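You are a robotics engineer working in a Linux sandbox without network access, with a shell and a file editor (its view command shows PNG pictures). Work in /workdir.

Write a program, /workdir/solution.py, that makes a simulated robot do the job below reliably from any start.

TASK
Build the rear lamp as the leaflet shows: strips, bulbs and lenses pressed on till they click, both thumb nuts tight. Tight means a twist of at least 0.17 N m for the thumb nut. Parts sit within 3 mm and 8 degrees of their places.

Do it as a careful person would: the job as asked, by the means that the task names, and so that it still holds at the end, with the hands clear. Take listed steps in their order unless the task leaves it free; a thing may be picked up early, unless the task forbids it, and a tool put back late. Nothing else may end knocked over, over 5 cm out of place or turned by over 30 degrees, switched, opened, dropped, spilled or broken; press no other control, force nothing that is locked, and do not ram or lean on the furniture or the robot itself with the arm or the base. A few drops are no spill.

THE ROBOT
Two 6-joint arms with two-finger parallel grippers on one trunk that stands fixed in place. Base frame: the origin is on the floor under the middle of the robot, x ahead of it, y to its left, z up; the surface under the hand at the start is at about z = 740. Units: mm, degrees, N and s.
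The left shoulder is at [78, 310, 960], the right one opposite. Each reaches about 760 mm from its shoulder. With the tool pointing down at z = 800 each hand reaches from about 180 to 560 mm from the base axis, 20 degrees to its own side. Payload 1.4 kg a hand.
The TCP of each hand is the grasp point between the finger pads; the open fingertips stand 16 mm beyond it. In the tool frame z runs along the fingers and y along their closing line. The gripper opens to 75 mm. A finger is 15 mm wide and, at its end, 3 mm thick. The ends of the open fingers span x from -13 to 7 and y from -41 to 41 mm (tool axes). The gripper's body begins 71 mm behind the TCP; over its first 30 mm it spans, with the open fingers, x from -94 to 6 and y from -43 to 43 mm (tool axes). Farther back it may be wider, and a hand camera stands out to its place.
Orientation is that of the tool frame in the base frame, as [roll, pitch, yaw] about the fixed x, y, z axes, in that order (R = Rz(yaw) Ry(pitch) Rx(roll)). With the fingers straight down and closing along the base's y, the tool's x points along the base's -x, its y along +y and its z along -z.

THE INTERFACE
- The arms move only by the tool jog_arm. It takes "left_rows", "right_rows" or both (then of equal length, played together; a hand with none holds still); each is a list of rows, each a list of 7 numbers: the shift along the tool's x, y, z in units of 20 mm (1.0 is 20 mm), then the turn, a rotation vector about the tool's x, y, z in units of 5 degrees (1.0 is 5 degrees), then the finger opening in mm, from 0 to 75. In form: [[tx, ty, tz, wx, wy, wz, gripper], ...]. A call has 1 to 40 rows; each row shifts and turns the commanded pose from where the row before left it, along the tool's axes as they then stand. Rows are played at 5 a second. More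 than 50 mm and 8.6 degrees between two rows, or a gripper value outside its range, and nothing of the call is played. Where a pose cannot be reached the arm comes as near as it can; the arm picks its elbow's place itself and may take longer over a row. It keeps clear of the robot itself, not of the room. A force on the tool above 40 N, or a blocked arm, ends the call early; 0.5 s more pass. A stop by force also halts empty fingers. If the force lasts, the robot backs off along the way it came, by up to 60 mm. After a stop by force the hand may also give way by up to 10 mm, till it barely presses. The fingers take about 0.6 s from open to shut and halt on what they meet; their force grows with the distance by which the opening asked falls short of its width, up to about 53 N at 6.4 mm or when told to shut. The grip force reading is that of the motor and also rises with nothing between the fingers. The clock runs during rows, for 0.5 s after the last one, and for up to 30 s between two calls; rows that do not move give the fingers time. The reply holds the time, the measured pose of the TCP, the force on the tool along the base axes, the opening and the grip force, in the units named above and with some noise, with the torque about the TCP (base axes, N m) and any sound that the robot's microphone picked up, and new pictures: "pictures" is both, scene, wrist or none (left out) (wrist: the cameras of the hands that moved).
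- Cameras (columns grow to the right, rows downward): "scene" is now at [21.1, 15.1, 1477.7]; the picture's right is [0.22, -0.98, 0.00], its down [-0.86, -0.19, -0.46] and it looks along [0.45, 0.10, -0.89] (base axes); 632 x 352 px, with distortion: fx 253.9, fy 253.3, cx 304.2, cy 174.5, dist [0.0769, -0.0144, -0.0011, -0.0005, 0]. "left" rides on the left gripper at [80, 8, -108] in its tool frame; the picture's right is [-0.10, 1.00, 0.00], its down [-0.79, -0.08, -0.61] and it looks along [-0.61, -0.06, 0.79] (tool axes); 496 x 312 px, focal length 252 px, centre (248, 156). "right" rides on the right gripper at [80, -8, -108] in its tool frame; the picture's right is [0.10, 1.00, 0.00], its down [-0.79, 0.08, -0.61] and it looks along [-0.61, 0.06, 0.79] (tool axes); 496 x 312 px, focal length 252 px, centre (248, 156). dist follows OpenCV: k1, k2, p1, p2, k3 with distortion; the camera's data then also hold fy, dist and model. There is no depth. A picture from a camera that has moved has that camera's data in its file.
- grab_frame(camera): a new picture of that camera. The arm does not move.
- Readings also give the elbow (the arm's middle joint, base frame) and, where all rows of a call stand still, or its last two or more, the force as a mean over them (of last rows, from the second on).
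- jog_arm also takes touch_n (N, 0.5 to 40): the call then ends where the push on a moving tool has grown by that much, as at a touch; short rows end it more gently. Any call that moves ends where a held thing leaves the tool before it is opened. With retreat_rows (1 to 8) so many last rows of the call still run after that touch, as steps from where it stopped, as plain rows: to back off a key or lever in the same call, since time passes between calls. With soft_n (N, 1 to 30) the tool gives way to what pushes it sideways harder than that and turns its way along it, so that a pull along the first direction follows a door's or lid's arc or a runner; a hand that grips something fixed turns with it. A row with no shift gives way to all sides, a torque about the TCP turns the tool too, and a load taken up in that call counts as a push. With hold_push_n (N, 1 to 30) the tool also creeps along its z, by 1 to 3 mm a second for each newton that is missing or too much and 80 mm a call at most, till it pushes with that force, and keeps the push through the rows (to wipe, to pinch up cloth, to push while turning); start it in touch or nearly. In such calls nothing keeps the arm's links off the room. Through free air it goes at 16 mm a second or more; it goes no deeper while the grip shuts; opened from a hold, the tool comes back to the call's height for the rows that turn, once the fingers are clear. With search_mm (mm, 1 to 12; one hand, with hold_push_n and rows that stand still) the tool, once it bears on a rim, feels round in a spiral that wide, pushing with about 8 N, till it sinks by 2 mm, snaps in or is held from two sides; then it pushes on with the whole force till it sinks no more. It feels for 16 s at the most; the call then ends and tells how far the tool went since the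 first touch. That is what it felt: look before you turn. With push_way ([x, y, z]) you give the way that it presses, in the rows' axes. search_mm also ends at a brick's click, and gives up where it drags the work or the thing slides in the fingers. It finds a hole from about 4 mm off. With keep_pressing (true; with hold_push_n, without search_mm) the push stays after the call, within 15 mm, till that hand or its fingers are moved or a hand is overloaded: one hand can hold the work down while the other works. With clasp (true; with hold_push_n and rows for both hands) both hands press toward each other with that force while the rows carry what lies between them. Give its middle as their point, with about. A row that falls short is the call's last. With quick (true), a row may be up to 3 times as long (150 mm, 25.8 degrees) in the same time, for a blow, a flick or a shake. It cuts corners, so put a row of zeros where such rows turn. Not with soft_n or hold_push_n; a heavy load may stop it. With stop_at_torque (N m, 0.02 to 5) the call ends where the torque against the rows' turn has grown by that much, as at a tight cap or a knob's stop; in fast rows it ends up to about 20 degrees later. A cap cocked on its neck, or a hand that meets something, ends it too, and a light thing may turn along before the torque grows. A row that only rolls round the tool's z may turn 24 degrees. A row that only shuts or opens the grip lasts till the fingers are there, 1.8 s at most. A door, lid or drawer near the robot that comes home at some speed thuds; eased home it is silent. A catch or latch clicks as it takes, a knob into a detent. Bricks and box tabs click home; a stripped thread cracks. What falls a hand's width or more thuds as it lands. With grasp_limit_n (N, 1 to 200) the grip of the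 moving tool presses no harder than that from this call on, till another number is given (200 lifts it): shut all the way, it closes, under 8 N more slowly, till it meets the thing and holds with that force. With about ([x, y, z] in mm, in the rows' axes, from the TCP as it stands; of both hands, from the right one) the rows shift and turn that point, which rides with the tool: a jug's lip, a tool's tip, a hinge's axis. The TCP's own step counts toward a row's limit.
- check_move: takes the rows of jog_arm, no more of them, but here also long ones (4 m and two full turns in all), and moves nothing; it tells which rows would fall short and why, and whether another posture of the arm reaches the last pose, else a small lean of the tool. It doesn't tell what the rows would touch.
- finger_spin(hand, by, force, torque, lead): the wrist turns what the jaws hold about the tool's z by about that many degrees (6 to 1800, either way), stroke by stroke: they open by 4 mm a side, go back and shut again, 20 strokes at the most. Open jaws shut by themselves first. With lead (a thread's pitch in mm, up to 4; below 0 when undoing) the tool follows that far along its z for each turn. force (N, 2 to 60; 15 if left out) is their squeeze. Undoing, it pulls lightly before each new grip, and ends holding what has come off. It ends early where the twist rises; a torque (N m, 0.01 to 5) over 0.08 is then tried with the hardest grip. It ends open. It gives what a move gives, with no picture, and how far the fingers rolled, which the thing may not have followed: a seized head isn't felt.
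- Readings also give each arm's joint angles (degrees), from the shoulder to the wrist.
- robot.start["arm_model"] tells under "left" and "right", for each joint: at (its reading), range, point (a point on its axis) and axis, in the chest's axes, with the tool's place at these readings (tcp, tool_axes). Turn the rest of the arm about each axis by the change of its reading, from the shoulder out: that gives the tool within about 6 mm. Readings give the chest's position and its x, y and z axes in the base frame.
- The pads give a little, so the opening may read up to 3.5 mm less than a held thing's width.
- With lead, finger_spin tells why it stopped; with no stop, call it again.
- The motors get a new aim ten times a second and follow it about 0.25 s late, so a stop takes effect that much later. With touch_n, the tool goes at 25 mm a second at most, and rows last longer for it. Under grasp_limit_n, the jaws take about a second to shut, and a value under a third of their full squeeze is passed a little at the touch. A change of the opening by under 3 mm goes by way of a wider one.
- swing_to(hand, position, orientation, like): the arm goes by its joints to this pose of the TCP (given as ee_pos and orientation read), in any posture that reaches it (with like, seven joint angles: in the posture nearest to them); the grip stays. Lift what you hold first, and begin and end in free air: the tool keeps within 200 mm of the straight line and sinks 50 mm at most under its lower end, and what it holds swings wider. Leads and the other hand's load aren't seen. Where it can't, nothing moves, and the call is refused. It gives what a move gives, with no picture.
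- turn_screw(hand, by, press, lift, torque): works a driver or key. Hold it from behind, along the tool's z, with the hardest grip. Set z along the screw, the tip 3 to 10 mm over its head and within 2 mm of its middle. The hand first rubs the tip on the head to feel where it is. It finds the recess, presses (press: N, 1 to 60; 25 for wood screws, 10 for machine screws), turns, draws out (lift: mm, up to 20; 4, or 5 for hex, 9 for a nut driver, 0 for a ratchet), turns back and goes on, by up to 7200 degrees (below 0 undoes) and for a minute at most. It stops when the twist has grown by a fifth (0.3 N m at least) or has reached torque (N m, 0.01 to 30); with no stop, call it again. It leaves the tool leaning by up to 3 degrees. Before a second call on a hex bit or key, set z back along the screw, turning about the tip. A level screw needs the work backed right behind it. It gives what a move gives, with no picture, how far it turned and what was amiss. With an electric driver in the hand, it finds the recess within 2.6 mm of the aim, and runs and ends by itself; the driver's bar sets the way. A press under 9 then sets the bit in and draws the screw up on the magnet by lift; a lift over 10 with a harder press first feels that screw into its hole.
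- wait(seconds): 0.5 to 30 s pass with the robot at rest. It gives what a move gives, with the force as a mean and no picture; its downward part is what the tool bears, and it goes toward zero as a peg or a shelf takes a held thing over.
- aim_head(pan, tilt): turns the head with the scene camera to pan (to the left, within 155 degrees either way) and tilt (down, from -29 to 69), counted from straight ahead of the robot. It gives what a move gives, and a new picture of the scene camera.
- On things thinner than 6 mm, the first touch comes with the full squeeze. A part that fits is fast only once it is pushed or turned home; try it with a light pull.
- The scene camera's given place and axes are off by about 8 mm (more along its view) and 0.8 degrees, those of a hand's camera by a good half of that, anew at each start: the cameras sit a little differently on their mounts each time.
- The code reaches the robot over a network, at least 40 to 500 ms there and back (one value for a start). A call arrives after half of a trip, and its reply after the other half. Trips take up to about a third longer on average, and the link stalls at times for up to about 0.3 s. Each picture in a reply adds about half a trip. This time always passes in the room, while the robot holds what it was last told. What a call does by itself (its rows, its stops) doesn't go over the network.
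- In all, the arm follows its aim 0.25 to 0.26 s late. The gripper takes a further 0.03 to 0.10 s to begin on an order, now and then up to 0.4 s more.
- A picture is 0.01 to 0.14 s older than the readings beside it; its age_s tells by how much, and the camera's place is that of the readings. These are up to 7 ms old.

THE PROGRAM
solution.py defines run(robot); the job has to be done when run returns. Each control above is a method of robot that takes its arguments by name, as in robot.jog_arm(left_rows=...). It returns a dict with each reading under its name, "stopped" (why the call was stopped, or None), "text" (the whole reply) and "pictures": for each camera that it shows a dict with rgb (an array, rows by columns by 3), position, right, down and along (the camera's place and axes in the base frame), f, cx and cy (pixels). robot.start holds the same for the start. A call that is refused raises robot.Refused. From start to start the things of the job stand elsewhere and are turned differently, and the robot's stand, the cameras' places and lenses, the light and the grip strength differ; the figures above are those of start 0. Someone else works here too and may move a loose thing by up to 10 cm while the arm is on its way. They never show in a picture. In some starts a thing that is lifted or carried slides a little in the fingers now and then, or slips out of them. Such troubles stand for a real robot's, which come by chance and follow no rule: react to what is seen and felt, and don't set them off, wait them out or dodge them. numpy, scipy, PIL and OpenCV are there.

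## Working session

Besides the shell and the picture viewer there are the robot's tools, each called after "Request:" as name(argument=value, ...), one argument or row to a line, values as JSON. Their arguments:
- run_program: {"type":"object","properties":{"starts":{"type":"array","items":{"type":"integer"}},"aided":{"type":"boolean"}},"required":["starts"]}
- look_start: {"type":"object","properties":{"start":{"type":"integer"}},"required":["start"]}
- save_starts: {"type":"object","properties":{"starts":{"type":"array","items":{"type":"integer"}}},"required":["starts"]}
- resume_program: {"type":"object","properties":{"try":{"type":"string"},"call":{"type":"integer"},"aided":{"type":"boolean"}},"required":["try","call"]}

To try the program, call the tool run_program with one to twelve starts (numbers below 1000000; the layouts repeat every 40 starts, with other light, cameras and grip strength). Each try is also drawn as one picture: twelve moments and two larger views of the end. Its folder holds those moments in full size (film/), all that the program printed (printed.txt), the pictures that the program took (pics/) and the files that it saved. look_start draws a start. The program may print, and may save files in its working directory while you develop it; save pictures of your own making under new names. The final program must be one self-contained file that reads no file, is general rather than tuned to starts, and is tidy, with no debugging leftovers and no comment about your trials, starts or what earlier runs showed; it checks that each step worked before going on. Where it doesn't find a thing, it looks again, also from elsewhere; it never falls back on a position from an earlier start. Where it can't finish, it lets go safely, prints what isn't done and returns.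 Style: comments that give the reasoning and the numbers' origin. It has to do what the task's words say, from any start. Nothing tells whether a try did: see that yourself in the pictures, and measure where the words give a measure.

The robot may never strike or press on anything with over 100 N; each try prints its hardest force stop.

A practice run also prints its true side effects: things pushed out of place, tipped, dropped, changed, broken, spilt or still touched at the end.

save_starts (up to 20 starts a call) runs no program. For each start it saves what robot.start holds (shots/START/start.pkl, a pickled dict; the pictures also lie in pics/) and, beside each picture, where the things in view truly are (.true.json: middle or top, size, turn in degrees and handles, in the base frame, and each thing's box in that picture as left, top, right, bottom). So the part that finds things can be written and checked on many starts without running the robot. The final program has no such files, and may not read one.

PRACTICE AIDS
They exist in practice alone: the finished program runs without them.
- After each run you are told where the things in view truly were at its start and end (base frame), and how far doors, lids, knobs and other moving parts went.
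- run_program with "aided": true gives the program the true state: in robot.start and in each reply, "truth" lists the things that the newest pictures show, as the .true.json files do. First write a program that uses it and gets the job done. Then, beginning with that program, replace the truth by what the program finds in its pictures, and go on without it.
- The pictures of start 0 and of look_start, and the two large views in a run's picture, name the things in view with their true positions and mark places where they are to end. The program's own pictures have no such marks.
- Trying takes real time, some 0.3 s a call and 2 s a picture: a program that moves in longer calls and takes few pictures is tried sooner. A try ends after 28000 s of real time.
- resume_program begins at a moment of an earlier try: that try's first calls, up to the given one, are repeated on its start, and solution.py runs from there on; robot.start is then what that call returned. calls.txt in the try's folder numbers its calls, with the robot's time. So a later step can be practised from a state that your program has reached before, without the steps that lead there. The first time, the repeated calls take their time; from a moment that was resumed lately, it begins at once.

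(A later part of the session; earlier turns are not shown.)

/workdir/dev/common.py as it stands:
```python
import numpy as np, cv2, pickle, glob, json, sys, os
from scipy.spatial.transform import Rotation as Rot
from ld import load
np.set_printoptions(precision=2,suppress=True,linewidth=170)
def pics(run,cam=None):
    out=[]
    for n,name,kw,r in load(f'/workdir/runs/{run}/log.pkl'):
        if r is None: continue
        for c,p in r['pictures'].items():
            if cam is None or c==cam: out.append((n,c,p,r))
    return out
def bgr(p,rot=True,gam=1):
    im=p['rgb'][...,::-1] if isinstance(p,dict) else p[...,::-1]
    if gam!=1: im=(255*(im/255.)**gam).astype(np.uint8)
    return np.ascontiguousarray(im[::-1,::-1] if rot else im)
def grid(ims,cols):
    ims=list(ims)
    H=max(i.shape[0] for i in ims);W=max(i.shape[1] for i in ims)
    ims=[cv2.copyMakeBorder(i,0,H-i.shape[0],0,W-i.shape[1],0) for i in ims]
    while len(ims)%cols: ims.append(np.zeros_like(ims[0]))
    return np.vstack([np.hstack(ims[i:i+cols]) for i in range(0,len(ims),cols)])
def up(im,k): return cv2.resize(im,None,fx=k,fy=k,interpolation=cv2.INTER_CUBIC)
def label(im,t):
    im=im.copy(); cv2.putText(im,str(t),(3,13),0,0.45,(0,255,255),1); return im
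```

```bash
cd /workdir; cat src/30_vision* src/40_filter* src/50_world*
```

```text
# ---------------------------------------------------------------- pictures

def ramp(x, low, high):
    return np.clip((x - low) / (high - low), 0, 1)


def blur(image, sigma):
    return cv2.GaussianBlur(image, (0, 0), sigma)


class View:
    """One picture. free marks the pixels that show something else than the gripper."""

    def __init__(self, picture):
        self.rgb = picture["rgb"].astype(np.float32)
        self.focal = np.array([picture["f"], picture.get("fy", picture["f"])])
        self.centre = np.array([picture["cx"], picture["cy"]]) - .5
        self.distortion = picture.get("dist")
        axes = np.linalg.svd(np.c_[picture["right"], picture["down"], picture["along"]])
        self.given = pose(picture["position"], axes[0] @ axes[2])
        self.free = np.ones(self.rgb.shape[:2], np.uint8)
        smooth = blur(self.rgb, .8)
        self.slope = [cv2.Scharr(smooth, cv2.CV_32F, *d) / 32 for d in ((1, 0), (0, 1))]
        self.tints = {}

    def pixels(self, points):
        u = points[..., :2] / np.maximum(points[..., 2:], 1.)
        if self.distortion is not None:
            k1, k2, p1, p2, k3 = self.distortion
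            x, y = u[..., 0], u[..., 1]
            r = np.minimum(x * x + y * y, 3)
            u = np.stack([x * k + 2 * p1 * x * y + p2 * (r + 2 * x * x),
                          y * k + p1 * (r + 2 * y * y) + 2 * p2 * x * y], -1)
        return u * self.focal + self.centre

    @staticmethod
    def sample(image, pixels):
        """The image's values at an array of pixels; zero outside of it."""
        flat = np.clip(pixels.reshape(-1, 2), -9, 9999).astype(np.float32)
        padded = np.resize(flat, (len(flat) // 1024 + 1, 1024, 2))
        values = cv2.remap(image, padded, None, cv2.INTER_LINEAR)
        return values.reshape(-1, *image.shape[2:])[:len(flat)].reshape(pixels.shape[:-1] + image.shape[2:])

    def paint(self, mask, lumps, value, grow):
        """Draws convex point sets, given in the camera's frame."""
        for lump in lumps:
            if lump[:, 2].min() > 10:
                hull = cv2.convexHull(np.round(self.pixels(lump)).astype(np.int32))
                cv2.fillConvexPoly(mask, hull, value)
                cv2.polylines(mask, [hull], True, value, 2 * grow + 1)

    def find_tints(self, bare, tone):
        """Rates each pixel for each colour class, against the bare table around it.

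        bare marks where the table may show; tone is the table's (red, blue) over green, as
        logarithms. Ratios of colours don't change in shadows, and the local table colour
        takes out the camera's colour cast. Returns the tone as found in this picture.
        """
        log = np.log(blur(self.rgb, .8) + 6)
        look = np.dstack([log[..., 0] - log[..., 1], log[..., 2] - log[..., 1], log.mean(2)])
        for reach in (.1, .06, .04):
            table = bare & (norm(look[..., :2] - tone, axis=2) < reach) & (look[..., 2] > 3.9)
            if table.sum() > 1500:
                tone = np.median(look[table][:, :2], 0)
        level = np.median(look[table][:, 2]) if table.sum() > 1500 else 4.8
        sums = np.dstack([look * table[..., None], table]).astype(np.float32)
        sums = cv2.resize(blur(cv2.resize(sums, None, fx=.25, fy=.25, interpolation=cv2.INTER_AREA), 4),
                          table.shape[::-1]) + 1e-3 * np.array([*tone, level, 1], np.float32)
        red, blue, light = np.moveaxis(look - sums[..., :3] / sums[..., 3:], 2, 0)
        coloured = ramp(red, .2, .45)
        yellow = ramp(-blue / np.maximum(red, .1), .35, .65)
        grey = ramp(blue - .3 * red, .025, .085) * (1 - coloured)
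        dark = ramp(-light, .45, .8)
        odd = np.maximum(ramp(np.hypot(red, blue), .03, .09), ramp(abs(light), .12, .35))
        self.tints = {"red": coloured * (1 - yellow), "orange": coloured * yellow,
                      "dark": grey * dark, "white": grey * (1 - dark), "grey": grey, "table": 1 - odd}
        return tone

    def outline(self, shape, M, free):
        """A shape's edges in view at pose M in the camera's frame: edges, pixels, outward normals."""
        edges = shape.visible(inv(M)[:3, 3])
        points = put(M, edges[:, :3])
        at = self.pixels(points)
        first, second = edges[:, 3:6], edges[:, 6:9]
        tangent = np.cross(first, second)
        facing = ((inv(M)[:3, 3] - edges[:, :3]) * second).sum(1)[:, None] > 0
        outward = np.where(facing, np.cross(second, tangent), np.cross(tangent, first))
        run, out = (self.pixels(points + .1 * d @ M[:3, :3].T) - at for d in (tangent, outward))
        normals = run[:, ::-1] * (1, -1) / (norm(run, axis=1)[:, None] + 1e-12)
        normals *= np.sign((normals * out).sum(1))[:, None]
        seen = (self.sample(free, at) > 0) & (points[:, 2] > 30)
        return edges[seen], at[seen], normals[seen]

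    def contrast(self, pixels, normals, change):
        """The strength of an edge of the expected way and colour at these pixels (edge, trial, 2)."""
        gx, gy = (self.sample(s, pixels) for s in self.slope)
        nx, ny = normals[:, 0, None, None], normals[:, 1, None, None]
        across, askew = gx * nx + gy * ny, gx * ny - gy * nx
        known = change.any(1)[:, None]
        strength = np.where(known, -(across * change[:, None]).sum(2), norm(across, axis=2))
        return strength - .5 * np.where(known, abs((askew * change[:, None]).sum(2)), norm(askew, axis=2))

    def nearest_edges(self, at, normals, change, reach, least):
        """Looks along each normal for an edge of the picture: its distance, and whether there is one."""
        steps = np.arange(-reach, reach + .01, .5)
        strength = self.contrast(at[:, None] + steps[:, None] * normals[:, None], normals, change)
        before, middle, after = strength[:, :-2], strength[:, 1:-1], strength[:, 2:]
        peak = (middle > before) & (middle >= after) & (middle > least * 1.73)
        best = (peak * np.sqrt(abs(middle)) * np.exp(-.5 * (steps[1:-1] / reach) ** 2)).argmax(1)
        pick = np.arange(len(at)), best
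        fine = .25 * (before - after)[pick] / np.minimum((before - 2 * middle + after)[pick], -1e-6)
        return steps[1:-1][best] + fine, peak[pick]

    def sweep(self, shape, M, prior, free):
        """Slides a shape's outline over all places that the prior allows.

        Returns the step to the best one, and by how many pixels the outline may still be off.
        """
        edges, at, normals = (a[::len(a) // 120 + 1] for a in self.outline(shape, M, free))
        if len(edges) < 8:
            return np.zeros(6), 0
        J = slopes(lambda d: self.pixels(put(M @ step(d), edges[:, :3])), 6)
        G = J.mean(0)
        C = G @ prior @ G.T + .3 * np.eye(2)
        gain = prior @ G.T @ np.linalg.inv(C)
        variances, axes = np.linalg.eigh(C)
        trials = grid(*(np.linspace(-4, 4, 1 + 2 * int(min(4 * v ** .5, 22))) for v in variances), [0])[:, :2]
        trials = trials[norm(trials, axis=1) <= 4]
        steps = (trials * variances ** .5) @ axes.T @ gain.T
        strength = self.contrast(at[:, None] + np.einsum("npk,tk->ntp", J, steps), normals, edges[:, 9:12])
        score = np.average(np.sqrt(np.clip(strength, 0, 16)), 0, edges[:, 13]) - .012 * (trials ** 2).sum(1)
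        rest = np.einsum("npk,kl,npl->n", J, prior - gain @ G @ prior, J)
        return steps[score.argmax()], np.sqrt(rest.mean() + max(variances[1] / 200, .3))

    def fit(self, shape, M, prior, free, reaches=(3, 2, 2), worth=20, least=1.2, start=np.zeros(6)):
        """Moves a shape from pose M till its outline lies on the picture's edges.

        prior is the covariance of that step. Neighbouring edge points err alike, so all
        together count for no more than worth points of 0.3 px each, and a seventh unknown
        lets the whole outline swell or shrink, as blur and sharpening make it do.
        Returns the step, its covariance, the share of the outline found, and its length.
        """
        x = np.r_[start, 0.]
        stiffness = np.diag(np.full(7, 1 / .25 ** 2))
        stiffness[:6, :6] = np.linalg.inv(prior)
        for reach in reaches:
            now = M @ step(x)
            edges, at, normals = self.outline(shape, now, free)
            if len(edges) < 8:
                return np.zeros(6), prior, 0., 0
            distance, found = self.nearest_edges(at, normals, edges[:, 9:12], reach, least)
            J = slopes(lambda d: (self.pixels(put(now @ step(d), edges[:, :3])) * normals).sum(1), 6)
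            J = np.c_[J, np.ones(len(J))]
            wanted = distance + J[:, :6] @ x[:6]
            trust = edges[:, 13] * min(1, worth / len(J)) / .3 ** 2
            for _ in range(4):
                miss = wanted - J @ x
                weight = found * trust / (1 + (3.5 * miss / reach) ** 2) ** 2
                H = stiffness + J.T @ (J * weight[:, None])
                x = np.linalg.solve(H, J.T @ (weight * wanted))
        share = np.average(found & (abs(wanted - J @ x) < .8), weights=np.sqrt(trust))
        return x[:6], np.linalg.inv(H)[:6, :6], share, len(J)

    def match(self, shape, camera, places, yaws, free):
        """How well the colours fit a shape standing at each of many places (1 at best).

        Without yaws the shape is round, and its x axis is turned towards the camera.
        """
        if yaws is None:
            yaws = heading((camera[:3, 3] - places).T)
        c, s = np.cos(np.radians(yaws))[:, None], np.sin(np.radians(yaws))[:, None]
        score, shown = 0., 1.
        for points, weights in shape.probes:
            x, y, z = points.T
            world = np.stack([c * x - s * y, s * x + c * y, z + 0 * c], -1) + places[:, None]
            at = self.pixels(put(inv(camera), world))
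            seen = self.sample(free, at) > 0
            value = self.sample(sum(w * self.tints[t] for t, w in weights.items()), at)
            score = score + (value * seen).sum(1) / np.maximum(seen.sum(1), .4 * len(points))
            shown = np.minimum(shown, seen.mean(1))
        return score * (shown > .15)


# ---------------------------------------------------------------- what is where
# The arms' readings are off by degrees, and the cameras sit askew. One Kalman filter holds
# these errors together with the poses of all things, so that every look at a thing also
# calibrates the arm that looks.

class Filter:
    def __init__(self):
        self.P = np.zeros((0, 0))
        self.owners = []

    def add(self, owner, sigmas):
        """Takes up unknowns; the owner's nudge() gets their corrections."""
        owner.slots = len(self.P) + np.arange(len(sigmas))
        self.owners.append(owner)
        self.P = np.pad(self.P, (0, len(sigmas)))
        self.fade(owner.slots, sigmas)

    def fade(self, slots, sigmas, keep=0.):
        """Forgets what is known about some unknowns, but for the share to keep."""
        keep = np.broadcast_to(keep, len(slots))
        self.P[slots] *= keep[:, None]
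        self.P[:, slots] *= keep
        self.P[slots, slots] += np.square(sigmas) * (1 - keep ** 2)

    def loosen(self, slots, covariance):
        self.P[np.ix_(slots, slots)] += covariance

    def spread(self, slots, A):
        return A @ self.P[np.ix_(slots, slots)] @ A.T

    def update(self, slots, A, prior, x, posterior):
        """A fit has narrowed the quantity A @ unknowns from (0, prior) to (x, posterior)."""
        gain = self.P[:, slots] @ A.T @ np.linalg.inv(prior)
        self.P -= gain @ (prior - posterior) @ gain.T
        self.P = (self.P + self.P.T) / 2
        change = gain @ x
        for owner in self.owners:
            owner.nudge(change[owner.slots])


class Thing:
    """T is its pose in the frame of what it is on: a hand, the housing, or (None) the room."""

    def __init__(self, kind, colour, T):
        self.kind, self.colour, self.T = kind, colour, T
        self.shape = SHAPES[kind, colour]
        self.on = None

    @property
    def pose(self):
        return self.on.pose @ self.T if self.on else self.T

    def nudge(self, change):
        self.T = self.T @ step(change)

    def __str__(self):
        return f"{self.colour} {self.kind}" if self.colour else self.kind


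class Head:
    """The scene camera. The task gives its error as about 8 mm and 0.8 degrees."""
    SIGMAS = [6, 6, 10, .6, .6, .6]

    def __init__(self):
        self.name = "scene"
        self.error = np.zeros(6)
        self.tone = np.array([.05, -.17])

    def nudge(self, change):
        self.error += change

    def camera(self, view, change=0.):
        return view.given @ step(self.error + change)


class Hand:
    """An arm's errors and its camera."""
    # Offsets of the joints, of the arm's foot and of the tool, and the play of the joints.
    PLAY = [.05, .08, .08, .2, .25, .3]
    SIGMAS = [1.5, 1.5, 1.5, 4, 2.5, 3.5] + [4, 4, 4] + [.8, .8, .8, .3, .3, .3] + PLAY

    def __init__(self, name):
        self.name = name
        self.sign = 1 if name == "left" else -1
        self.error = np.zeros(len(self.SIGMAS))
        self.tone = np.array([.05, -.18])
        # The camera's place and axes as the task gives them.
        self.mount = pose((80, 8 * self.sign, -108),
                          rot((0, 0, 5.7 * self.sign)) @ rot((0, -37.6, 0)) @ rot((0, 0, 90)))
        # The joints are off by degrees, yet in the middle of its work the hand is off by
        # a few mm only: there the foot's offset makes up for them.
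        middle = np.array([400, 250 * self.sign, 800])
        q = joints(self.sign, tool_pose(middle))
        self.swing = slopes(lambda d: forward(self.sign, q + d)[:3, 3], 6)

    def nudge(self, change):
        self.error += change

    def true(self, q, change=0.):
        """Where the tool truly is at these joint readings."""
        error = self.error + change
        T = forward(self.sign, q + error[:6] + error[15:]) @ step(error[9:15])
        return shifted(T, error[6:9] - self.swing @ error[:6])

    def aim(self, T):
        """The joint readings at which the tool truly is at T."""
        error = self.error
        T = shifted(T, self.swing @ error[:6] - error[6:9]) @ inv(step(error[9:15]))
        return joints(self.sign, T) - error[:6] - error[15:]

    def camera(self, view, change=0.):
        return self.true(view.joints, change) @ self.mount

    def find_mount(self, views):
        """Finds the camera's place on the gripper from the fingers' outline at several openings."""
        M = inv(self.mount)
        shapes = [finger_shape(view.opening, self.mount[:3, 3]) for view in views]
        whole = np.pad(np.ones(np.subtract(views[0].free.shape, 4), np.uint8), 2)
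        for reaches in ((30, 20, 12, 8), (8, 5, 3), (3, 2, 2)):
            spread, shares = np.diag(np.square([4.5, 4.5, 4.5, .4, .4, .4])), []
            M[:3, :3] = self.mount[:3, :3].T if reaches[0] > 3 else M[:3, :3]
            for view, shape in zip(views, shapes):
                x, after, share, _ = view.fit(shape, M, spread, whole, reaches, 30, 6)
                M, spread = M @ step(x), after if reaches[0] < 30 else spread
                shares.append(share)
        return inv(M), min(shares)


class World:
    """The things on the table, and how pictures correct them."""
    STANDING = np.array([15, 15, .3, .15, .15, 6])     # a thing just found: it stands on the table

    def __init__(self):
        self.filter = Filter()
        self.things = []
        self.table = self.leaflet = self.housing = None

    def add(self, kind, colour, T):
        thing = Thing(kind, colour, T)
        self.filter.add(thing, self.STANDING)
        self.things.append(thing)
        return thing

    def develop(self, view, eye):
        """Works out a new picture's colour classes."""
        view.eye = eye
        if self.table:
            patches = [put(self.table.T, grid((x, x + 100), (y, y + 100), [0]) * .97)
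                       for x in range(-650, 650, 100) for y in range(-350, 350, 100)]
        else:       # most of what lies in front of the left arm is table
            patches = [grid((220, 550), (-100, 600), [TABLE])]
        bare = np.zeros_like(view.free)
        view.paint(bare, [put(inv(eye.camera(view)), patch) for patch in patches], 1, 0)
        eye.tone = view.find_tints(bare * self.unhidden(view, None, [self.leaflet]) > 0, eye.tone)

    def unhidden(self, view, thing, others=None):
        """The pixels that neither the gripper nor another thing takes up."""
        free = view.free.copy()
        camera = inv(view.eye.camera(view))
        for other in self.things if others is None else others:
            if other and other is not thing:
                view.paint(free, [put(camera @ other.pose, lump) for lump in other.shape.lumps], 0, 1)
        free[:2] = free[-2:] = free[:, :2] = free[:, -2:] = 0
        return free

    def search(self, view, shape, centre, radius, spacing, yaws, free):
        """The place near centre, and the yaw, at which the colours fit a shape best: score, pose."""
        steps = np.arange(-(radius // spacing), radius // spacing + 1) * spacing
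        places = grid(steps, steps, [0])
        places = places[norm(places, axis=1) <= radius] + centre
        best = -1, None
        for yaw in [None] if yaws is None else yaws:
            turns = None if yaw is None else np.full(len(places), yaw)
            score = view.match(shape, view.eye.camera(view), places, turns, free)
            if score.max() > best[0]:
                best = score.max(), pose(places[score > score.max() - .02].mean(0), (0, 0, yaw or 0))
        return best

    def link(self, view, thing):
        """A thing's pose in the camera's frame, the unknowns it depends on, and how it does."""
        eye = view.eye
        if thing.on is eye:
            return inv(eye.mount) @ thing.T, thing.slots, np.eye(6)
        T = thing.pose
        M = inv(eye.camera(view)) @ T
        slots = [eye.slots, thing.slots]
        A = [slopes(lambda d: gap(M, inv(eye.camera(view, d)) @ T), len(eye.slots)), np.eye(6)]
        if thing.on is self.housing:
            slots.append(self.housing.slots)
            A.append(slopes(lambda d: gap(thing.T, step(d) @ thing.T), 6))
        return M, np.concatenate(slots), np.hstack(A)

    def observe(self, view, thing, free, start=None, least=.55):
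        """Fits a thing's outline and, if enough of it is found, corrects the filter by it.

        start is a pose near which the colours have shown it.
        """
        M, slots, A = self.link(view, thing)
        prior = self.filter.spread(slots, A) + np.diag(np.square([.1, .1, .1, .05, .05, .05]))
        x, near = np.zeros(6), prior
        if start is not None:
            x = gap(thing.pose, start)
            near = np.linalg.inv(np.linalg.inv(prior) + np.diag([.1, .1, .1, 0, 0, .2]))
        further, rest = view.sweep(thing.shape, M @ step(x), near, free)
        reaches = [*np.round(np.clip(2.5 * rest, 3, 14) * .68 ** np.arange(5)).clip(2), 2]
        x, posterior, share, count = view.fit(thing.shape, M, prior, free, reaches, start=x + further,
                                              worth=60 if thing.kind in ("housing", "bezel") else 20)
        surprise = np.sqrt(x @ np.linalg.solve(prior, x))
        trace("observe", view, thing, x, share, count, surprise)
        if share < least or surprise > 7:
            return False
        self.filter.update(slots, A, prior, x, posterior)
        return True
```

```bash
cd /workdir; cat src/55_room* src/60_arm* src/70_handling*; cat exp/base.py exp/e1.py exp/e2.py
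```

```text
# ---------------------------------------------------------------- keeping clear

def depth(points, frames, solids):
    """Distance from each point to each solid, which stands in its own frame: (solid, point)."""
    local = (points - frames[:, None, :3, 3]) @ frames[:, :3, :3] - solids[:, None, :3]
    out = abs(local) - solids[:, None, 3:6]
    flat = norm(np.maximum(out[..., :2], 0), axis=2) + np.minimum(out[..., :2].max(2), 0)
    side = np.maximum(flat - solids[:, 6:7], solids[:, 7:8] - flat)
    return np.hypot(np.maximum(side, 0), np.maximum(out[..., 2], 0)) + np.minimum(np.maximum(side, out[..., 2]), 0)


def balls(points, radius):
    return np.c_[points, np.full(len(points), radius)]


def gripper_balls(opening):
    """Balls that cover the fingers, the gripper's body, the wrist and the camera (tool frame)."""
    finger = []
    for z, far, thickness in ((16, -4.4, 2.6), (9, -10.6, 3.8), (1.5, -17.3, 5.1), (-12, -29.6, 7.4),
                              (-25, -41.5, 13), (-40, -52, 19)):
        finger += [(x, opening / 2 + y, z) for x in (6.5, 0, far / 2) for y in (0, thickness)]
        finger.append((far, opening / 2 + 1, z))
    side = np.vstack([balls(finger, 0), balls(grid((-48, -27, -6), [opening / 2 + 13], [-64]), 16),
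                      balls(grid((-78, -44, -10), (12, 36), [-87]), 20)])
    return np.vstack([side, side * (1, -1, 1, 1), balls([(-44, 0, -120), (-44, 0, -160)], 40),
                      balls([(25, 0, -104), (55, 0, -112)], 16), balls(grid([89], (-8, 8), [-119]), 26)])


def link_balls(frames):
    """Balls that cover forearm and upper arm."""
    shoulder_joint, elbow, wrist, centre = (f[:3, 3] for f in frames[:4])
    return balls([centre, *np.linspace(wrist, elbow, 6), *np.linspace(elbow, shoulder_joint, 6)[1:3]], 52)


def part_balls(thing):
    """Points on a part's outside, in its own frame."""
    return balls(np.vstack([circle(r, z + h * side, 8, (x + a * end, y))
                            for x, y, z, a, b, h, radius, _ in thing.shape.solids for r in [radius + b]
                            for side in (-1, 1) for end in {-np.sign(a), 0, np.sign(a)}]), 0)


class Room:
    """The obstacles for one arm, as things stand."""

    def __init__(self, world, arm, but=()):
        self.arm = arm
        placed = [(thing.pose, s) for thing in world.things
                  if thing.on is not arm and thing not in but for s in thing.shape.solids]
        placed.append((np.eye(4), solid(TABLE, PLATE[:, 2].max(), PLATE.max(0)[:2])))
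        placed.append((np.eye(4), solid(TABLE, 1500, radius=60)))       # the head's mast
        for x, y, z, r in arm.other.balls(arm.other.q):
            if r > 20:
                placed.append((np.eye(4), solid(z - r, z + r, radius=r + 10, at=(x, y))))
        self.frames, self.solids = (np.array(column) for column in zip(*placed))
        self.foot = np.eye(4)[None], np.array([solid(TABLE, 1010, radius=62, at=shoulder(arm.sign)[:2])])

    def clearance(self, q, opening=None, load=None):
        """The least distance from the arm at these joint readings, with its load, to anything."""
        body = self.arm.balls(q, opening, load)
        hand = body[9:]
        return min((depth(body[:, :3], self.frames, self.solids) - body[:, 3]).min(),
                   (depth(hand[:, :3], *self.foot) - hand[:, 3]).min())

    def lifted(self, T, height, pull):
        """Joint readings for a pose raised to a height, and drawn in by pull or as far as need be."""
        inwards = along(heading(shoulder(self.arm.sign) - T[:3, 3]))
        for by in range(pull, pull + 200, 15):
            q = self.arm.aim(shifted(T, inwards * by + UP * max(height - T[2, 3], 0)))
            if joint_room(q) > 1:
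                return q
        return self.arm.aim(T)

    def route(self, goal, opening, margin=18):
        """Joint readings that lead to the goal: straight if that is clear, else over the top."""
        arm, best = self.arm, (-np.inf, None)
        start = arm.q
        margin = min(margin, *(self.clearance(q, opening) - 2 for q in (start, goal)))
        detours = [None] + [(h, pull) for pull in (0, 70, 160) for h in (830, 860, 900, 950, 1020, 1100)]
        for detour in detours:
            vias = [self.lifted(arm.true(q), *detour) for q in (start, goal)] if detour else []
            stops = [start, *vias, goal]
            path = [q for a, b in zip(stops, stops[1:]) for q in between(arm.sign, a, b, 15, 5)]
            least = np.inf
            for q in path:
                least = min(least, self.clearance(q, opening))
                if least < best[0]:
                    break
            if least >= margin:
                return stops[1:]
            best = max(best, (least, stops[1:]), key=lambda b: b[0])
        if best[0] < min(margin, 4):
            raise Trouble("no clear way for the arm")
        return best[1]


# ---------------------------------------------------------------- the arms

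class Trouble(Exception):
    """A step didn't work out."""


def between(sign, a, b, mm, degrees):
    """Joint angles from a (left out) to b, so that the tool moves by no more than this each time."""
    count = 1
    while True:
        path = np.linspace(a, b, count + 1)
        poses = [forward(sign, q) for q in path]
        steps = np.array([gap(A, B) for A, B in zip(poses, poses[1:])])
        over = max(norm(steps[:, :3], axis=1).max() / mm, norm(steps[:, 3:], axis=1).max() / degrees)
        if over <= 1:
            return list(path[1:])
        count = max(count + 1, int(count * over))


class Link:
    """The robot and its latest reply."""

    def __init__(self, robot):
        self.robot, self.reply = robot, robot.start

    def call(self, name, **arguments):
        self.reply = getattr(self.robot, name)(**arguments)
        return self.reply


class Arm(Hand):
    """Moves one arm. Poses are true ones; joint angles are as they read."""

    def __init__(self, name, link, world):
        super().__init__(name)
        self.link, self.world = link, world
        self.other = self.held = None
        self.asked = 75.            # the opening last asked for
        self.last_look = self.q
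        world.filter.add(self, self.SIGMAS)

    def reading(self, what):
        return self.link.reply[f"{self.name}_{what}"]

    @property
    def q(self):
        roll, pitch, yaw = self.reading("orientation")
        return joints(self.sign, pose(self.reading("ee_pos"),
                                      rot((0, 0, yaw)) @ rot((0, pitch, 0)) @ rot((roll, 0, 0))))

    @property
    def pose(self):
        return self.true(self.q)

    @property
    def opening(self):
        return self.reading("opening")

    def polar(self, azimuth, radius, z, turn=0, tilt=0):
        """A tool pose given from the arm's foot."""
        return tool_pose((*(shoulder(self.sign) + radius * along(azimuth))[:2], z), azimuth + turn, tilt)

    def balls(self, q, opening=None, load=None):
        """Balls that cover the arm; load is (part, its pose in the tool), by default what it holds."""
        hand = gripper_balls(self.opening if opening is None else opening)
        load = load or (self.held and (self.held, self.held.T))
        if load:
            part = part_balls(load[0])
            hand = np.vstack([hand, np.c_[put(load[1], part[:, :3]), part[:, 3]]])
        hand[:, :3] = put(self.true(q), hand[:, :3])
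        links = link_balls(chain(self.sign, q + self.error[:6]))
        links[:, :3] -= self.swing @ self.error[:6]
        return np.vstack([links, hand])

    def play(self, path, opening=None, still=0, look=False, **how):
        """Moves through joint readings, a row each. Returns whether nothing cut that short.

        The rows start from the measured pose, so what the arm trails its command by carries over.
        """
        self.asked = self.asked if opening is None else float(np.clip(opening, 0, 75))
        poses = [forward(self.sign, q) for q in [self.q, *path]]
        steps = [gap(A, B) for A, B in zip(poses, poses[1:])] + [np.zeros(6)] * max(still, look)
        rows = [[*map(float, x / (20, 20, 20, 5, 5, 5)), self.asked] for x in steps]
        for first in range(0, len(rows), 40):
            shown = {"pictures": "wrist"} if look and first + 40 >= len(rows) else {}
            reply = self.link.call("jog_arm", **{f"{self.name}_rows": rows[first:first + 40]}, **shown, **how)
            if reply["stopped"] or "out of reach" in reply["text"]:
                return False
        return True

    def line(self, T, opening=None, mm=20, degrees=6, **how):
        """Moves the tool straight to a pose."""
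        start = self.pose
        x = gap(start, T)
        count = int(max(norm(x[:3]) / mm, norm(x[3:]) / degrees)) + 1
        return self.play([self.aim(start @ step(x * (i + 1) / count)) for i in range(count)], opening, **how)

    def travel(self, T, opening=None, look=False):
        """Moves to a pose through free air."""
        wide = self.opening if self.held or opening is None else max(opening, self.opening)
        stops = [self.q, *Room(self.world, self).route(self.aim(T), wide)]
        mm = 30 if self.held else 45
        path = [q for a, b in zip(stops, stops[1:]) for q in between(self.sign, a, b, mm, 8)]
        if not self.play(path, opening, look=look):
            raise Trouble(f"the {self.name} arm was stopped on its way")

    def view(self):
        """The picture of the latest reply, or a new one."""
        if self.name not in self.link.reply["pictures"]:
            self.play([], look=True)
        view = View(self.link.reply["pictures"][self.name])
        view.joints, view.opening = self.q, self.opening
        fingers = finger_shape(view.opening, self.mount[:3, 3])
        view.paint(view.free, [put(inv(self.mount), lump) for lump in fingers.lumps], 0, 2)
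        other = arm_lumps(self.other.sign, self.other.q)
        view.paint(view.free, [put(inv(self.camera(view)), lump) for lump in other], 0, 4)
        # The play of a joint is new once it has moved by a few degrees.
        keep = .95 * np.exp(-abs(view.joints - self.last_look) / 4)
        self.world.filter.fade(self.slots[15:], self.PLAY, keep)
        self.error[15:] *= keep
        self.last_look = view.joints
        self.world.develop(view, self)
        return view


# ---------------------------------------------------------------- handling parts

class Grip:
    """How a kind of part is held: its width there, the pinch point in its frame, its height."""

    def __init__(self, width, points, top, squeeze):
        self.width, self.points, self.top, self.squeeze = width, points, top, squeeze
        self.open = min(width + 16, 75)


PINCH = pose((0, 0, 10))        # the spot between the pads that holds a part: 6 mm from their tips
GRIPS = {"strip": Grip(24, [(0, 0, 11.5)], 12, 40), "cup": Grip(43, [(0, 0, 10)], 15, 25),
         "bulb": Grip(17.3, [(0, 0, 25.5)], 34, 40), "lens": Grip(52, [(0, 0, 27)], 40, 45),
         "bezel": Grip(64, [(-37, 0, 8.5), (37, 0, 8.5)], 9, 50), "nut": Grip(22.5, [(0, 0, 11.5)], 15, 25)}


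def backed(T, by):
    """A tool pose drawn back along the fingers."""
    return T @ pose((0, 0, -by))


def seen_from(T, frame, sigmas):
    """The covariance of a pose T that errs by these amounts along and about the axes of frame."""
    A = slopes(lambda d: gap(T, frame @ step(d) @ inv(frame) @ T), 6)
    return A @ np.diag(np.square(sigmas)) @ A.T


class Handling:
    def rest(self, thing, on, T, covariance):
        thing.on, thing.T = on, T
        self.world.filter.fade(thing.slots, np.zeros(6))
        self.world.filter.loosen(thing.slots, covariance)

    def look(self, arm, *things):
        """Takes in a picture: the housing, which tells where the hand is, then these things."""
        view, world = arm.view(), self.world
        found = []
        for thing in (world.housing, *things):
            free = view.free if thing.on is arm else world.unhidden(view, thing)
            found.append(world.observe(view, thing, free))
        return found

    def settle(self, arm, T, point=(0, 0, 16), within=.4, tries=5):
        """Works the tool against its joints' friction till a point of it is where T has it."""
        for _ in range(tries):
            miss = norm((put(arm.pose, point) - put(T, point))[:2])
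            trace("settle", put(arm.pose, point) - put(T, point), gap(T, arm.pose)[3:])
            if miss < within:
                break
            arm.line(T, still=1)

    def pick(self, arm, thing, hold):
        """Takes a part; hold is the tool's pose in the part's frame."""
        grip = GRIPS[thing.kind]
        clear = grip.top - put(hold, (0, 0, 16))[2] + 5
        arm.travel(backed(thing.pose @ hold, clear + 30), grip.open, look=True)
        self.look(arm, thing)
        arm.line(backed(thing.pose @ hold, clear), look=True)
        self.look(arm, thing)
        arm.line(thing.pose @ hold, mm=10, still=1)
        self.settle(arm, thing.pose @ hold, within=.8, tries=3)
        arm.play([], 0, still=2, grasp_limit_n=grip.squeeze)
        T = inv(arm.pose) @ thing.pose
        T[1, 3] -= put(T, put(hold, PINCH[:3, 3]))[1]       # the jaws centre it
        arm.held = thing
        self.rest(thing, arm, T, seen_from(T, PINCH, [1.5, .3, 1.5, .3, 1, 2]))
        arm.line(raised(arm.pose, 30), mm=10, look=True)
        view = arm.view()
        self.world.observe(view, thing, view.free)
        trace("in hand", gap(inv(hold), thing.T))
class Job(Handling):
    def __init__(self,robot):
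        self.link=Link(robot); self.world=w=World(); self.head=Head(); w.filter.add(self.head,self.head.SIGMAS)
        self.arms=self.left,self.right=[Arm(n,self.link,w) for n in ('left','right')]
        self.left.other,self.right.other=self.right,self.left
    def home(self,arm): return arm.polar(85,220,980) if arm.sign>0 else arm.polar(0,230,1000,0,10)
    def begin(self):
        w=self.world; seen={}
        def note():
            for t in self.link.reply.get('truth') or []: seen[(t['name'],round(t['centre'][0]/8),round(t['centre'][1]/8))]=t
        note()
        for arm in self.arms: arm.play(between(arm.sign,arm.q,arm.aim(self.home(arm)),45,8))
        self.link.call('aim_head',pan=18,tilt=62); note()
        v=View(self.link.reply['pictures']['scene'])
        L=[PLATE]+[l for a in self.arms for l in arm_lumps(a.sign,a.q)]
        v.paint(v.free,[put(inv(v.given),l) for l in L],0,2); w.develop(v,self.head); free=w.unhidden(v,None)
        s,T=w.search(v,SHAPES['housing',None],(400,250,TABLE),400,14,range(0,180,10),free)
        y=heading(T[:3,0]); s,T=w.search(v,SHAPES['housing',None],T[:3,3],20,3,np.r_[y-8:y+9:2,y+172:y+189:2],free)
        w.housing=w.add('housing',None,T); w.observe(v,w.housing,free,T,least=.3)
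        y=heading(T[:3,0]); s,T=w.search(v,SHAPES['table',None],T[:3,3],220,15,wrap(np.arange(y-12,y+13,3)+90,180)-90,free)
        w.table=w.add('table',None,T); w.observe(v,w.table,free,least=.3); w.develop(v,self.head)
        y=heading(w.table.T[:3,0])
        s,T=w.search(v,SHAPES['leaflet',None],w.table.T[:3,3],300,10,np.arange(y-12,y+13,3),free)
        w.leaflet=w.add('leaflet',None,T); w.observe(v,w.leaflet,free,least=.1)
        for arm in self.arms:
            d=w.housing.T[:3,3]-shoulder(arm.sign); az=heading(d); r=norm(d[:2]); views=[]
            for g in (75,45,15):
                arm.travel(arm.polar(20,300,1150,0,55),g,look=True); views.append(arm.view())
            arm.mount,sh=arm.find_mount(views); trace('mount',arm.mount[:3,3],sh)
            for i,(da,dr,z,turn,tilt) in enumerate(((0,-80,920,0,0),(0,-60,870,45,10),(0,-60,870,-45,10),(15*arm.sign,-120,880,0,25))):
                arm.travel(arm.polar(az+da,min(r+dr,400),z,turn,tilt),15,look=True); note(); v=arm.view(); free=w.unhidden(v,None,[]); H=w.housing
                M,slots,A=w.link(v,H); sd=np.sqrt(np.diag(w.filter.spread(slots,A))); start=None
                if sd[:2].max()>8: s,start=w.search(v,H.shape,H.T[:3,3],min(70,4*sd[:2].max()+6),3,heading(H.T[:3,0])+np.arange(-4,5)*max(1,sd[5]*.7),free)
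                w.observe(v,H,free,start)
            for a in ((70,30) if arm.sign>0 else (0,)):
                arm.travel(arm.polar(a,240,930),look=True); note()
            arm.travel(self.home(arm)); trace('error',arm.error[:9])
        for t in seen.values():
            words=t['name'].replace('clear','white').split(); kind=words[-1]
            if kind=='housing': trace('housing',t['centre'],t['yaw'],w.housing.T[:3,3],heading(w.housing.T[:3,0])); continue
            th=w.add(kind,words[0] if kind in('bulb','lens') else None,pose((*t['centre'][:2],t['foot_top_z'][0]),(0,0,t['yaw'])))
            w.filter.fade(th.slots,[4,4,.3,.15,.15,1])
        trace('things',[(str(t),t.T[:2,3].round().tolist()) for t in w.things])
    def find(self,kind,colour=None,arm=None):
        arm=arm or self.left
        return min((t for t in self.world.things if t.kind==kind and t.colour==colour and t.on is None),key=lambda t:norm((t.T[:3,3]-shoulder(arm.sign))[:2]))
    def options(self,arm,thing,T,yaws,tilt,point,opening):
        room=Room(self.world,arm,[thing]); out=[]; held,arm.held=arm.held,None
        for yaw in yaws:
            tool=tool_pose(put(T,point),yaw,tilt)@inv(PINCH); qs=[arm.aim(backed(tool,b)) for b in (0,25,50)]
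            if min(map(joint_room,qs))<3: continue
            c=min(room.clearance(q,opening) for q in qs)
            if c>.5: out.append((abs(qs[0][5])/60+tilt/10-min(c,5)*.2,yaw,tool))
        arm.held=held
        return sorted(out,key=lambda o:o[0])
    def plan(self,thing,goal,arm):
        grip=GRIPS[thing.kind]; best=None
        for tilt in (0,12,24,36):
            for point in grip.points:
                own=heading(thing.T[:3,0])
                yaws=np.arange(-180,180,15) if thing.kind in ROUND else own+np.array([0,180])
                picks=self.options(arm,thing,thing.T,yaws,tilt,point,grip.open)
                for c,yaw,tool in picks[:6]:
                    hold=inv(thing.T)@tool
                    for turn in ((0,180) if thing.kind in('strip','bezel','bulb') else range(0,360,15)):
                        G=goal@spin(turn); o=self.options(arm,thing,G,[yaw-own+heading(G[:3,0])],tilt,point,grip.width+8)
                        if o and (best is None or c+o[0][0]<best[0]): best=c+o[0][0],hold,G,tilt
            if best: return best
def getjob(robot):
    robot=Logged(robot)
    if 'RESUME' in globals(): return restore(RESUME,Link(robot))
    job=Job(robot); job.begin(); checkpoint(job,'begun'); return job
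def release(job,arm,thing,seat,on):
    grip=GRIPS[thing.kind]
    arm.play([],grip.width+10,still=2); arm.held=None
    job.rest(thing,on,seat,np.diag(np.square([.5,.5,.3,.3,.3,1])))
    arm.line(backed(arm.pose,45),look=True); job.look(arm,thing)
def fetch(job,arm,thing,seat):
    w=job.world
    c,hold,G,tilt=job.plan(thing,w.housing.T@seat,arm); seat=inv(w.housing.T)@G; trace('plan',str(thing),c,tilt)
    job.pick(arm,thing,hold); return seat
def hover(job,arm,thing,seat,h):
    w=job.world; tool=lambda h: raised(w.housing.T@seat,h)@inv(thing.T)
    arm.travel(tool(h+30),look=True); job.look(arm,thing)
    arm.line(tool(h+3),look=True); job.look(arm,thing)
def probe(job,arm,thing,seat,h,offset,deep=3):
    w=job.world; tool=lambda h: raised(w.housing.T@seat@step(np.array(offset,float)),h)@inv(thing.T)
    arm.line(tool(h),still=1); job.settle(arm,tool(h),thing.T[:3,3],.3)
    arm.line(tool(-deep),mm=2,still=3); heard=[l for l in job.link.reply['text'].split('\n') if 'heard' in l]
    x=gap(w.housing.T@seat,thing.pose); print(str(thing),offset,x,arm.reading('mean force'),heard)
    return x[2],heard
def relax(arm,by): arm.play([arm.aim(raised(arm.pose,by))],still=1)
def run(robot):
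    job=getjob(robot); w=job.world; arm=job.left
    strip=arm.held; seat=pose((*FRAMES[0],DECK),(0,0,180))
    tool=lambda h: raised(w.housing.T@seat,h)@inv(strip.T)
    arm.travel(tool(40),look=True); job.look(arm,strip)
    arm.line(tool(9),look=True); job.look(arm,strip)
    job.settle(arm,tool(8),strip.T[:3,3]); job.look(arm,strip); checkpoint(job,'over')
    for i in range(16):
        arm.play([arm.aim(raised(arm.pose,-1.5))],still=3); trace('at',gap(w.housing.T@seat,strip.pose))
        if arm.reading('mean force')[2]>30: break
    job.look(arm,strip)
def run(robot):
    job=getjob(robot); w=job.world; arm=job.left
    w.housing.T=raised(w.housing.T,0)
    strip=arm.held; seat=pose((*FRAMES[0],DECK),(0,0,180)); job.look(arm,strip)
    probe(job,arm,strip,seat,7,[0]*6); relax(arm,2); release(job,arm,strip,seat,w.housing)
    cup=job.find('cup'); seat=fetch(job,arm,cup,pose((*SOCKETS[0],DECK))); hover(job,arm,cup,seat,13); checkpoint(job,'cup over')
    for d in (3,2.2,1.5,1,.5,0):
        z,heard=probe(job,arm,cup,seat,13,[d,0,0,0,0,0],2)
        if z<2: break
        arm.line(raised(arm.pose,16),look=True); job.look(arm,cup)
    relax(arm,1.5); release(job,arm,cup,seat,w.housing); checkpoint(job,'cup on')
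    bulb=job.find('bulb','orange'); seat=fetch(job,arm,bulb,pose((*SOCKETS[0],DECK))); hover(job,arm,bulb,seat,13); checkpoint(job,'bulb over')
    for o in ([0,0,0,0,0,40],[0,0,0,0,0,25],[0,0,0,0,0,17],[0,2.5,0,0,0,0],[2.5,0,0,0,0,0],[0,0,0,0,0,12],[0,1.5,0,0,0,0],[1.5,0,0,0,0,0],[0,0,0,0,0,7],[0]*6):
        z,heard=probe(job,arm,bulb,seat,13,o,-1)
        if heard: break
        arm.line(raised(arm.pose,16),look=True); job.look(arm,bulb)
    job.look(arm,bulb)
```

```bash
cd /workdir; cat dev/build.py dev/devhead.py dev/devtail.py dev/off.py dev/reach.py; ls runs runs/011_start0; cat runs/011_start0/printed.txt | tail -60
```

```text
import sys,glob
parts=[open(f).read() for f in sorted(glob.glob('/workdir/src/[0-9]*.py'))]
extra=[open(f'/workdir/{f}').read() for f in ['dev/devhead.py','dev/devtail.py']+[a for a in sys.argv[1:] if a.endswith('.py')]]
sets='\n'.join(a for a in sys.argv[1:] if '=' in a)
src=''.join(parts)+'\n'+'\n'.join(extra)+'\n'+sets+'\n'
compile(src,'solution.py','exec'); open('/workdir/solution.py','w').write(src); print('built',src.count('\n'))
# ---- development only
import pickle, os, time, sys
np.set_printoptions(precision=2,suppress=True,linewidth=170,legacy='1.25')
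TRACE=[]
def trace(kind,*a):
    if kind=='observe':
        view,thing,x,share,count,surprise=a
        view.fits=getattr(view,'fits',[])+[(str(thing),x,share,count,surprise)]
        TRACE.append(f"   obs {view.eye.name[0]} {thing} n{count} sh{share:.2f} d{surprise:.1f} {x.round(1)}")
    else: TRACE.append(' '.join([kind]+[str(np.round(v,2)) if isinstance(v,(np.ndarray,float)) else str(v) for v in a]))
    if LOG: LOG[0].write(f'{CALLS[0]:4d} '+TRACE[-1]+'\n'); LOG[0].flush()
LOG=[]; CALLS=[0]
# ---- development only: logging and checkpoints
class Logged:
    def __init__(s,robot):
        s._r=robot; s.start=robot.start; s.Refused=robot.Refused
        s._f=open('log.pkl','wb'); s._put('start',{},robot.start); LOG.append(open('trace.txt','w'))
    def _put(s,name,kw,r):
        pickle.dump((CALLS[0],name,kw,r),s._f); s._f.flush()
    def __getattr__(s,name):
        fn=getattr(s._r,name)
        def call(**kw):
            r=fn(**kw); CALLS[0]+=1; s._put(name,kw,r)
            odd=[l for l in r['text'].split('\n') if not l.startswith(('left_','right_','chest','head','t:','stops so far','hardest press')) and 'allow a turn' not in l]
            side='right' if 'right_rows' in kw or kw.get('hand')=='right' else 'left'
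            opts={k:(round(v,2) if isinstance(v,float) else v) for k,v in kw.items() if not k.endswith('rows') and k!='pictures'}
            trace(f"{name} {side[0]} {len(kw.get(side+'_rows',[]))} {opts or ''} t={r.get('t')} p={r.get(side+'_ee_pos')} F={r.get(side+'_mean force',r.get(side+'_force'))} Mz={(r.get(side+'_wrist_torque') or [0,0,0])[2]} o={r.get(side+'_opening')} g={r.get(side+'_grip_force')}",*odd)
            return r
        return call
class _P(pickle.Pickler):
    def persistent_id(s,o):
        if isinstance(o,type) and globals().get(o.__name__) is o: return ('c',o.__name__)
        if isinstance(o,Shape):
            for k,v in SHAPES.items():
                if v is o: return ('s',k)
        if isinstance(o,Link): return ('l',)
        if isinstance(o,View): return ('v',)
class _U(pickle.Unpickler):
    def persistent_load(s,p): return globals()[p[1]] if p[0]=='c' else SHAPES[p[1]] if p[0]=='s' else s.link if p[0]=='l' else None
def checkpoint(job,name=''):
    with open(f'ck_{CALLS[0]}.pkl','wb') as f: _P(f).dump(job)
    trace('CHECKPOINT',name)
def restore(path,link):
    with open(path,'rb') as f:
        u=_U(f); u.link=link; CALLS[0]=int(path.split('_')[-1][:-4]); return u.load()
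# offline access to a run: the built solution.py, a checkpoint and the log
import sys; sys.path.insert(0,'/workdir/dev')
exec(compile(open('/workdir/solution.py').read(),'/workdir/solution.py','exec'))
from common import pics,bgr,up,label,load,json,glob
from common import grid as montage
def rundir(n,start=None): return sorted(glob.glob(f'/workdir/runs/{n:03d}_*' + (f'start{start}' if start is not None else '')))[0]
def replies(d): return {n:(name,kw,r) for n,name,kw,r in load(d+'/log.pkl')}
def job_at(d,n):
    class R: start=replies(d)[n][2]
    return restore(f'{d}/ck_{n}.pkl',Link(R))
def canvas(view,k=2,gam=.7): return up(bgr(view.rgb.astype(np.uint8),False,gam),k)
def dots(im,u,k=2,col=(0,255,0),r=12):
    for p in np.clip(u,-50,2000): cv2.circle(im,tuple(np.round(((p+.5)*k-.5)*16).astype(int).tolist()),r,col,-1,cv2.LINE_AA,4)
    return im
import json,glob,numpy as np
np.set_printoptions(precision=0,suppress=True,linewidth=170)
B=np.array([[60,300],[60,-300.]])
def things(k):
    out={}
    for f in glob.glob(f'/workdir/shots/{k}/pics/*.true.json'):
        for t in json.load(open(f))['things']: out[(t['name'],round(t['centre'][0]),round(t['centre'][1]))]=t
    return list(out.values())
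if __name__=='__main__':
  for k in range(40):
    T=things(k); H=[t for t in T if t['name']=='lamp housing'][0]; a=np.radians(H['yaw']); R=np.array([[np.cos(a),-np.sin(a)],[np.sin(a),np.cos(a)]])
    S=np.array([[u,17.6] for u in (-175,-111,-37,37,111,175)])@R.T+H['centre'][:2]
    S=S[np.argsort(-S[:,1])]
    d=np.linalg.norm(S[:,None]-B,axis=2)
    far=sorted([(int(np.linalg.norm(np.array(t['centre'][:2])-B,axis=1).min()),t['name'].split()[-1]) for t in T if t is not H])
    print(k,len(T),'L',d[:,0],'R',d[2:,1],[f'{n}{x}' for x,n in far if x>530 or x<190])
runs:
002_start1
004_start0
005_start0
005_start40
005_start80
006_start41
006_start43
006_start44
006_start47
006_start55
006_start64
007_start0
008_start0
009_start0
010_start0
011_start0

runs/011_start0:
calls.txt
ck_50.pkl
ck_56.pkl
ck_63.pkl
film
film.png
log.pkl
pics
printed.txt
solution.py
trace.txt
strip [0, 0, 0, 0, 0, 0] [-1.4  -0.35  0.18  0.18 -0.12 -0.2 ] [-2.23, 1.49, 6.01] ['heard: snap']
cup [3, 0, 0, 0, 0, 0] [ 1.14 -0.51  0.91 -0.18  0.53  0.22] [2.54, 0.28, 7.29] []
orange bulb [0, 0, 0, 0, 0, 40] [ 1.16  0.39  8.26 -0.16 -0.53 39.95] [-1.77, 0.91, 11.12] []
orange bulb [0, 0, 0, 0, 0, 25] [ 1.36 -0.73  7.98 -0.44 -0.39 25.06] [-1.7, 1.55, 12.29] []
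orange bulb [0, 0, 0, 0, 0, 17] [ 0.81 -1.02  7.38 -0.08 -0.12 16.51] [1.89, 0.52, 13.13] []
orange bulb [0, 2.5, 0, 0, 0, 0] [-0.04 -0.53  1.61 -0.7  -0.05  0.03] [-0.26, -0.1, 1.87] []
orange bulb [2.5, 0, 0, 0, 0, 0] [ 3.39 -0.52  8.46  0.03 -0.13  0.12] [-0.38, 0.83, 12.76] []
orange bulb [0, 0, 0, 0, 0, 12] [-0.13 -0.56  6.67 -0.15  0.22 11.77] [0.34, 0.15, 9.31] []
orange bulb [0, 1.5, 0, 0, 0, 0] [-0.41 -0.24  1.38 -0.37 -0.06 -0.18] [-0.49, -0.06, 1.42] []
orange bulb [1.5, 0, 0, 0, 0, 0] [ 1.43 -0.86  2.9  -0.    0.27  0.05] [0.1, 0.5, 0.79] []
orange bulb [0, 0, 0, 0, 0, 7] [-0.05 -0.62  6.26  0.07  0.1   6.93] [-0.22, 0.23, 8.36] []
orange bulb [0, 0, 0, 0, 0, 0] [ 0.09 -0.87  2.13 -0.12  0.09 -0.05] [0.03, 0.19, 0.77] []
```

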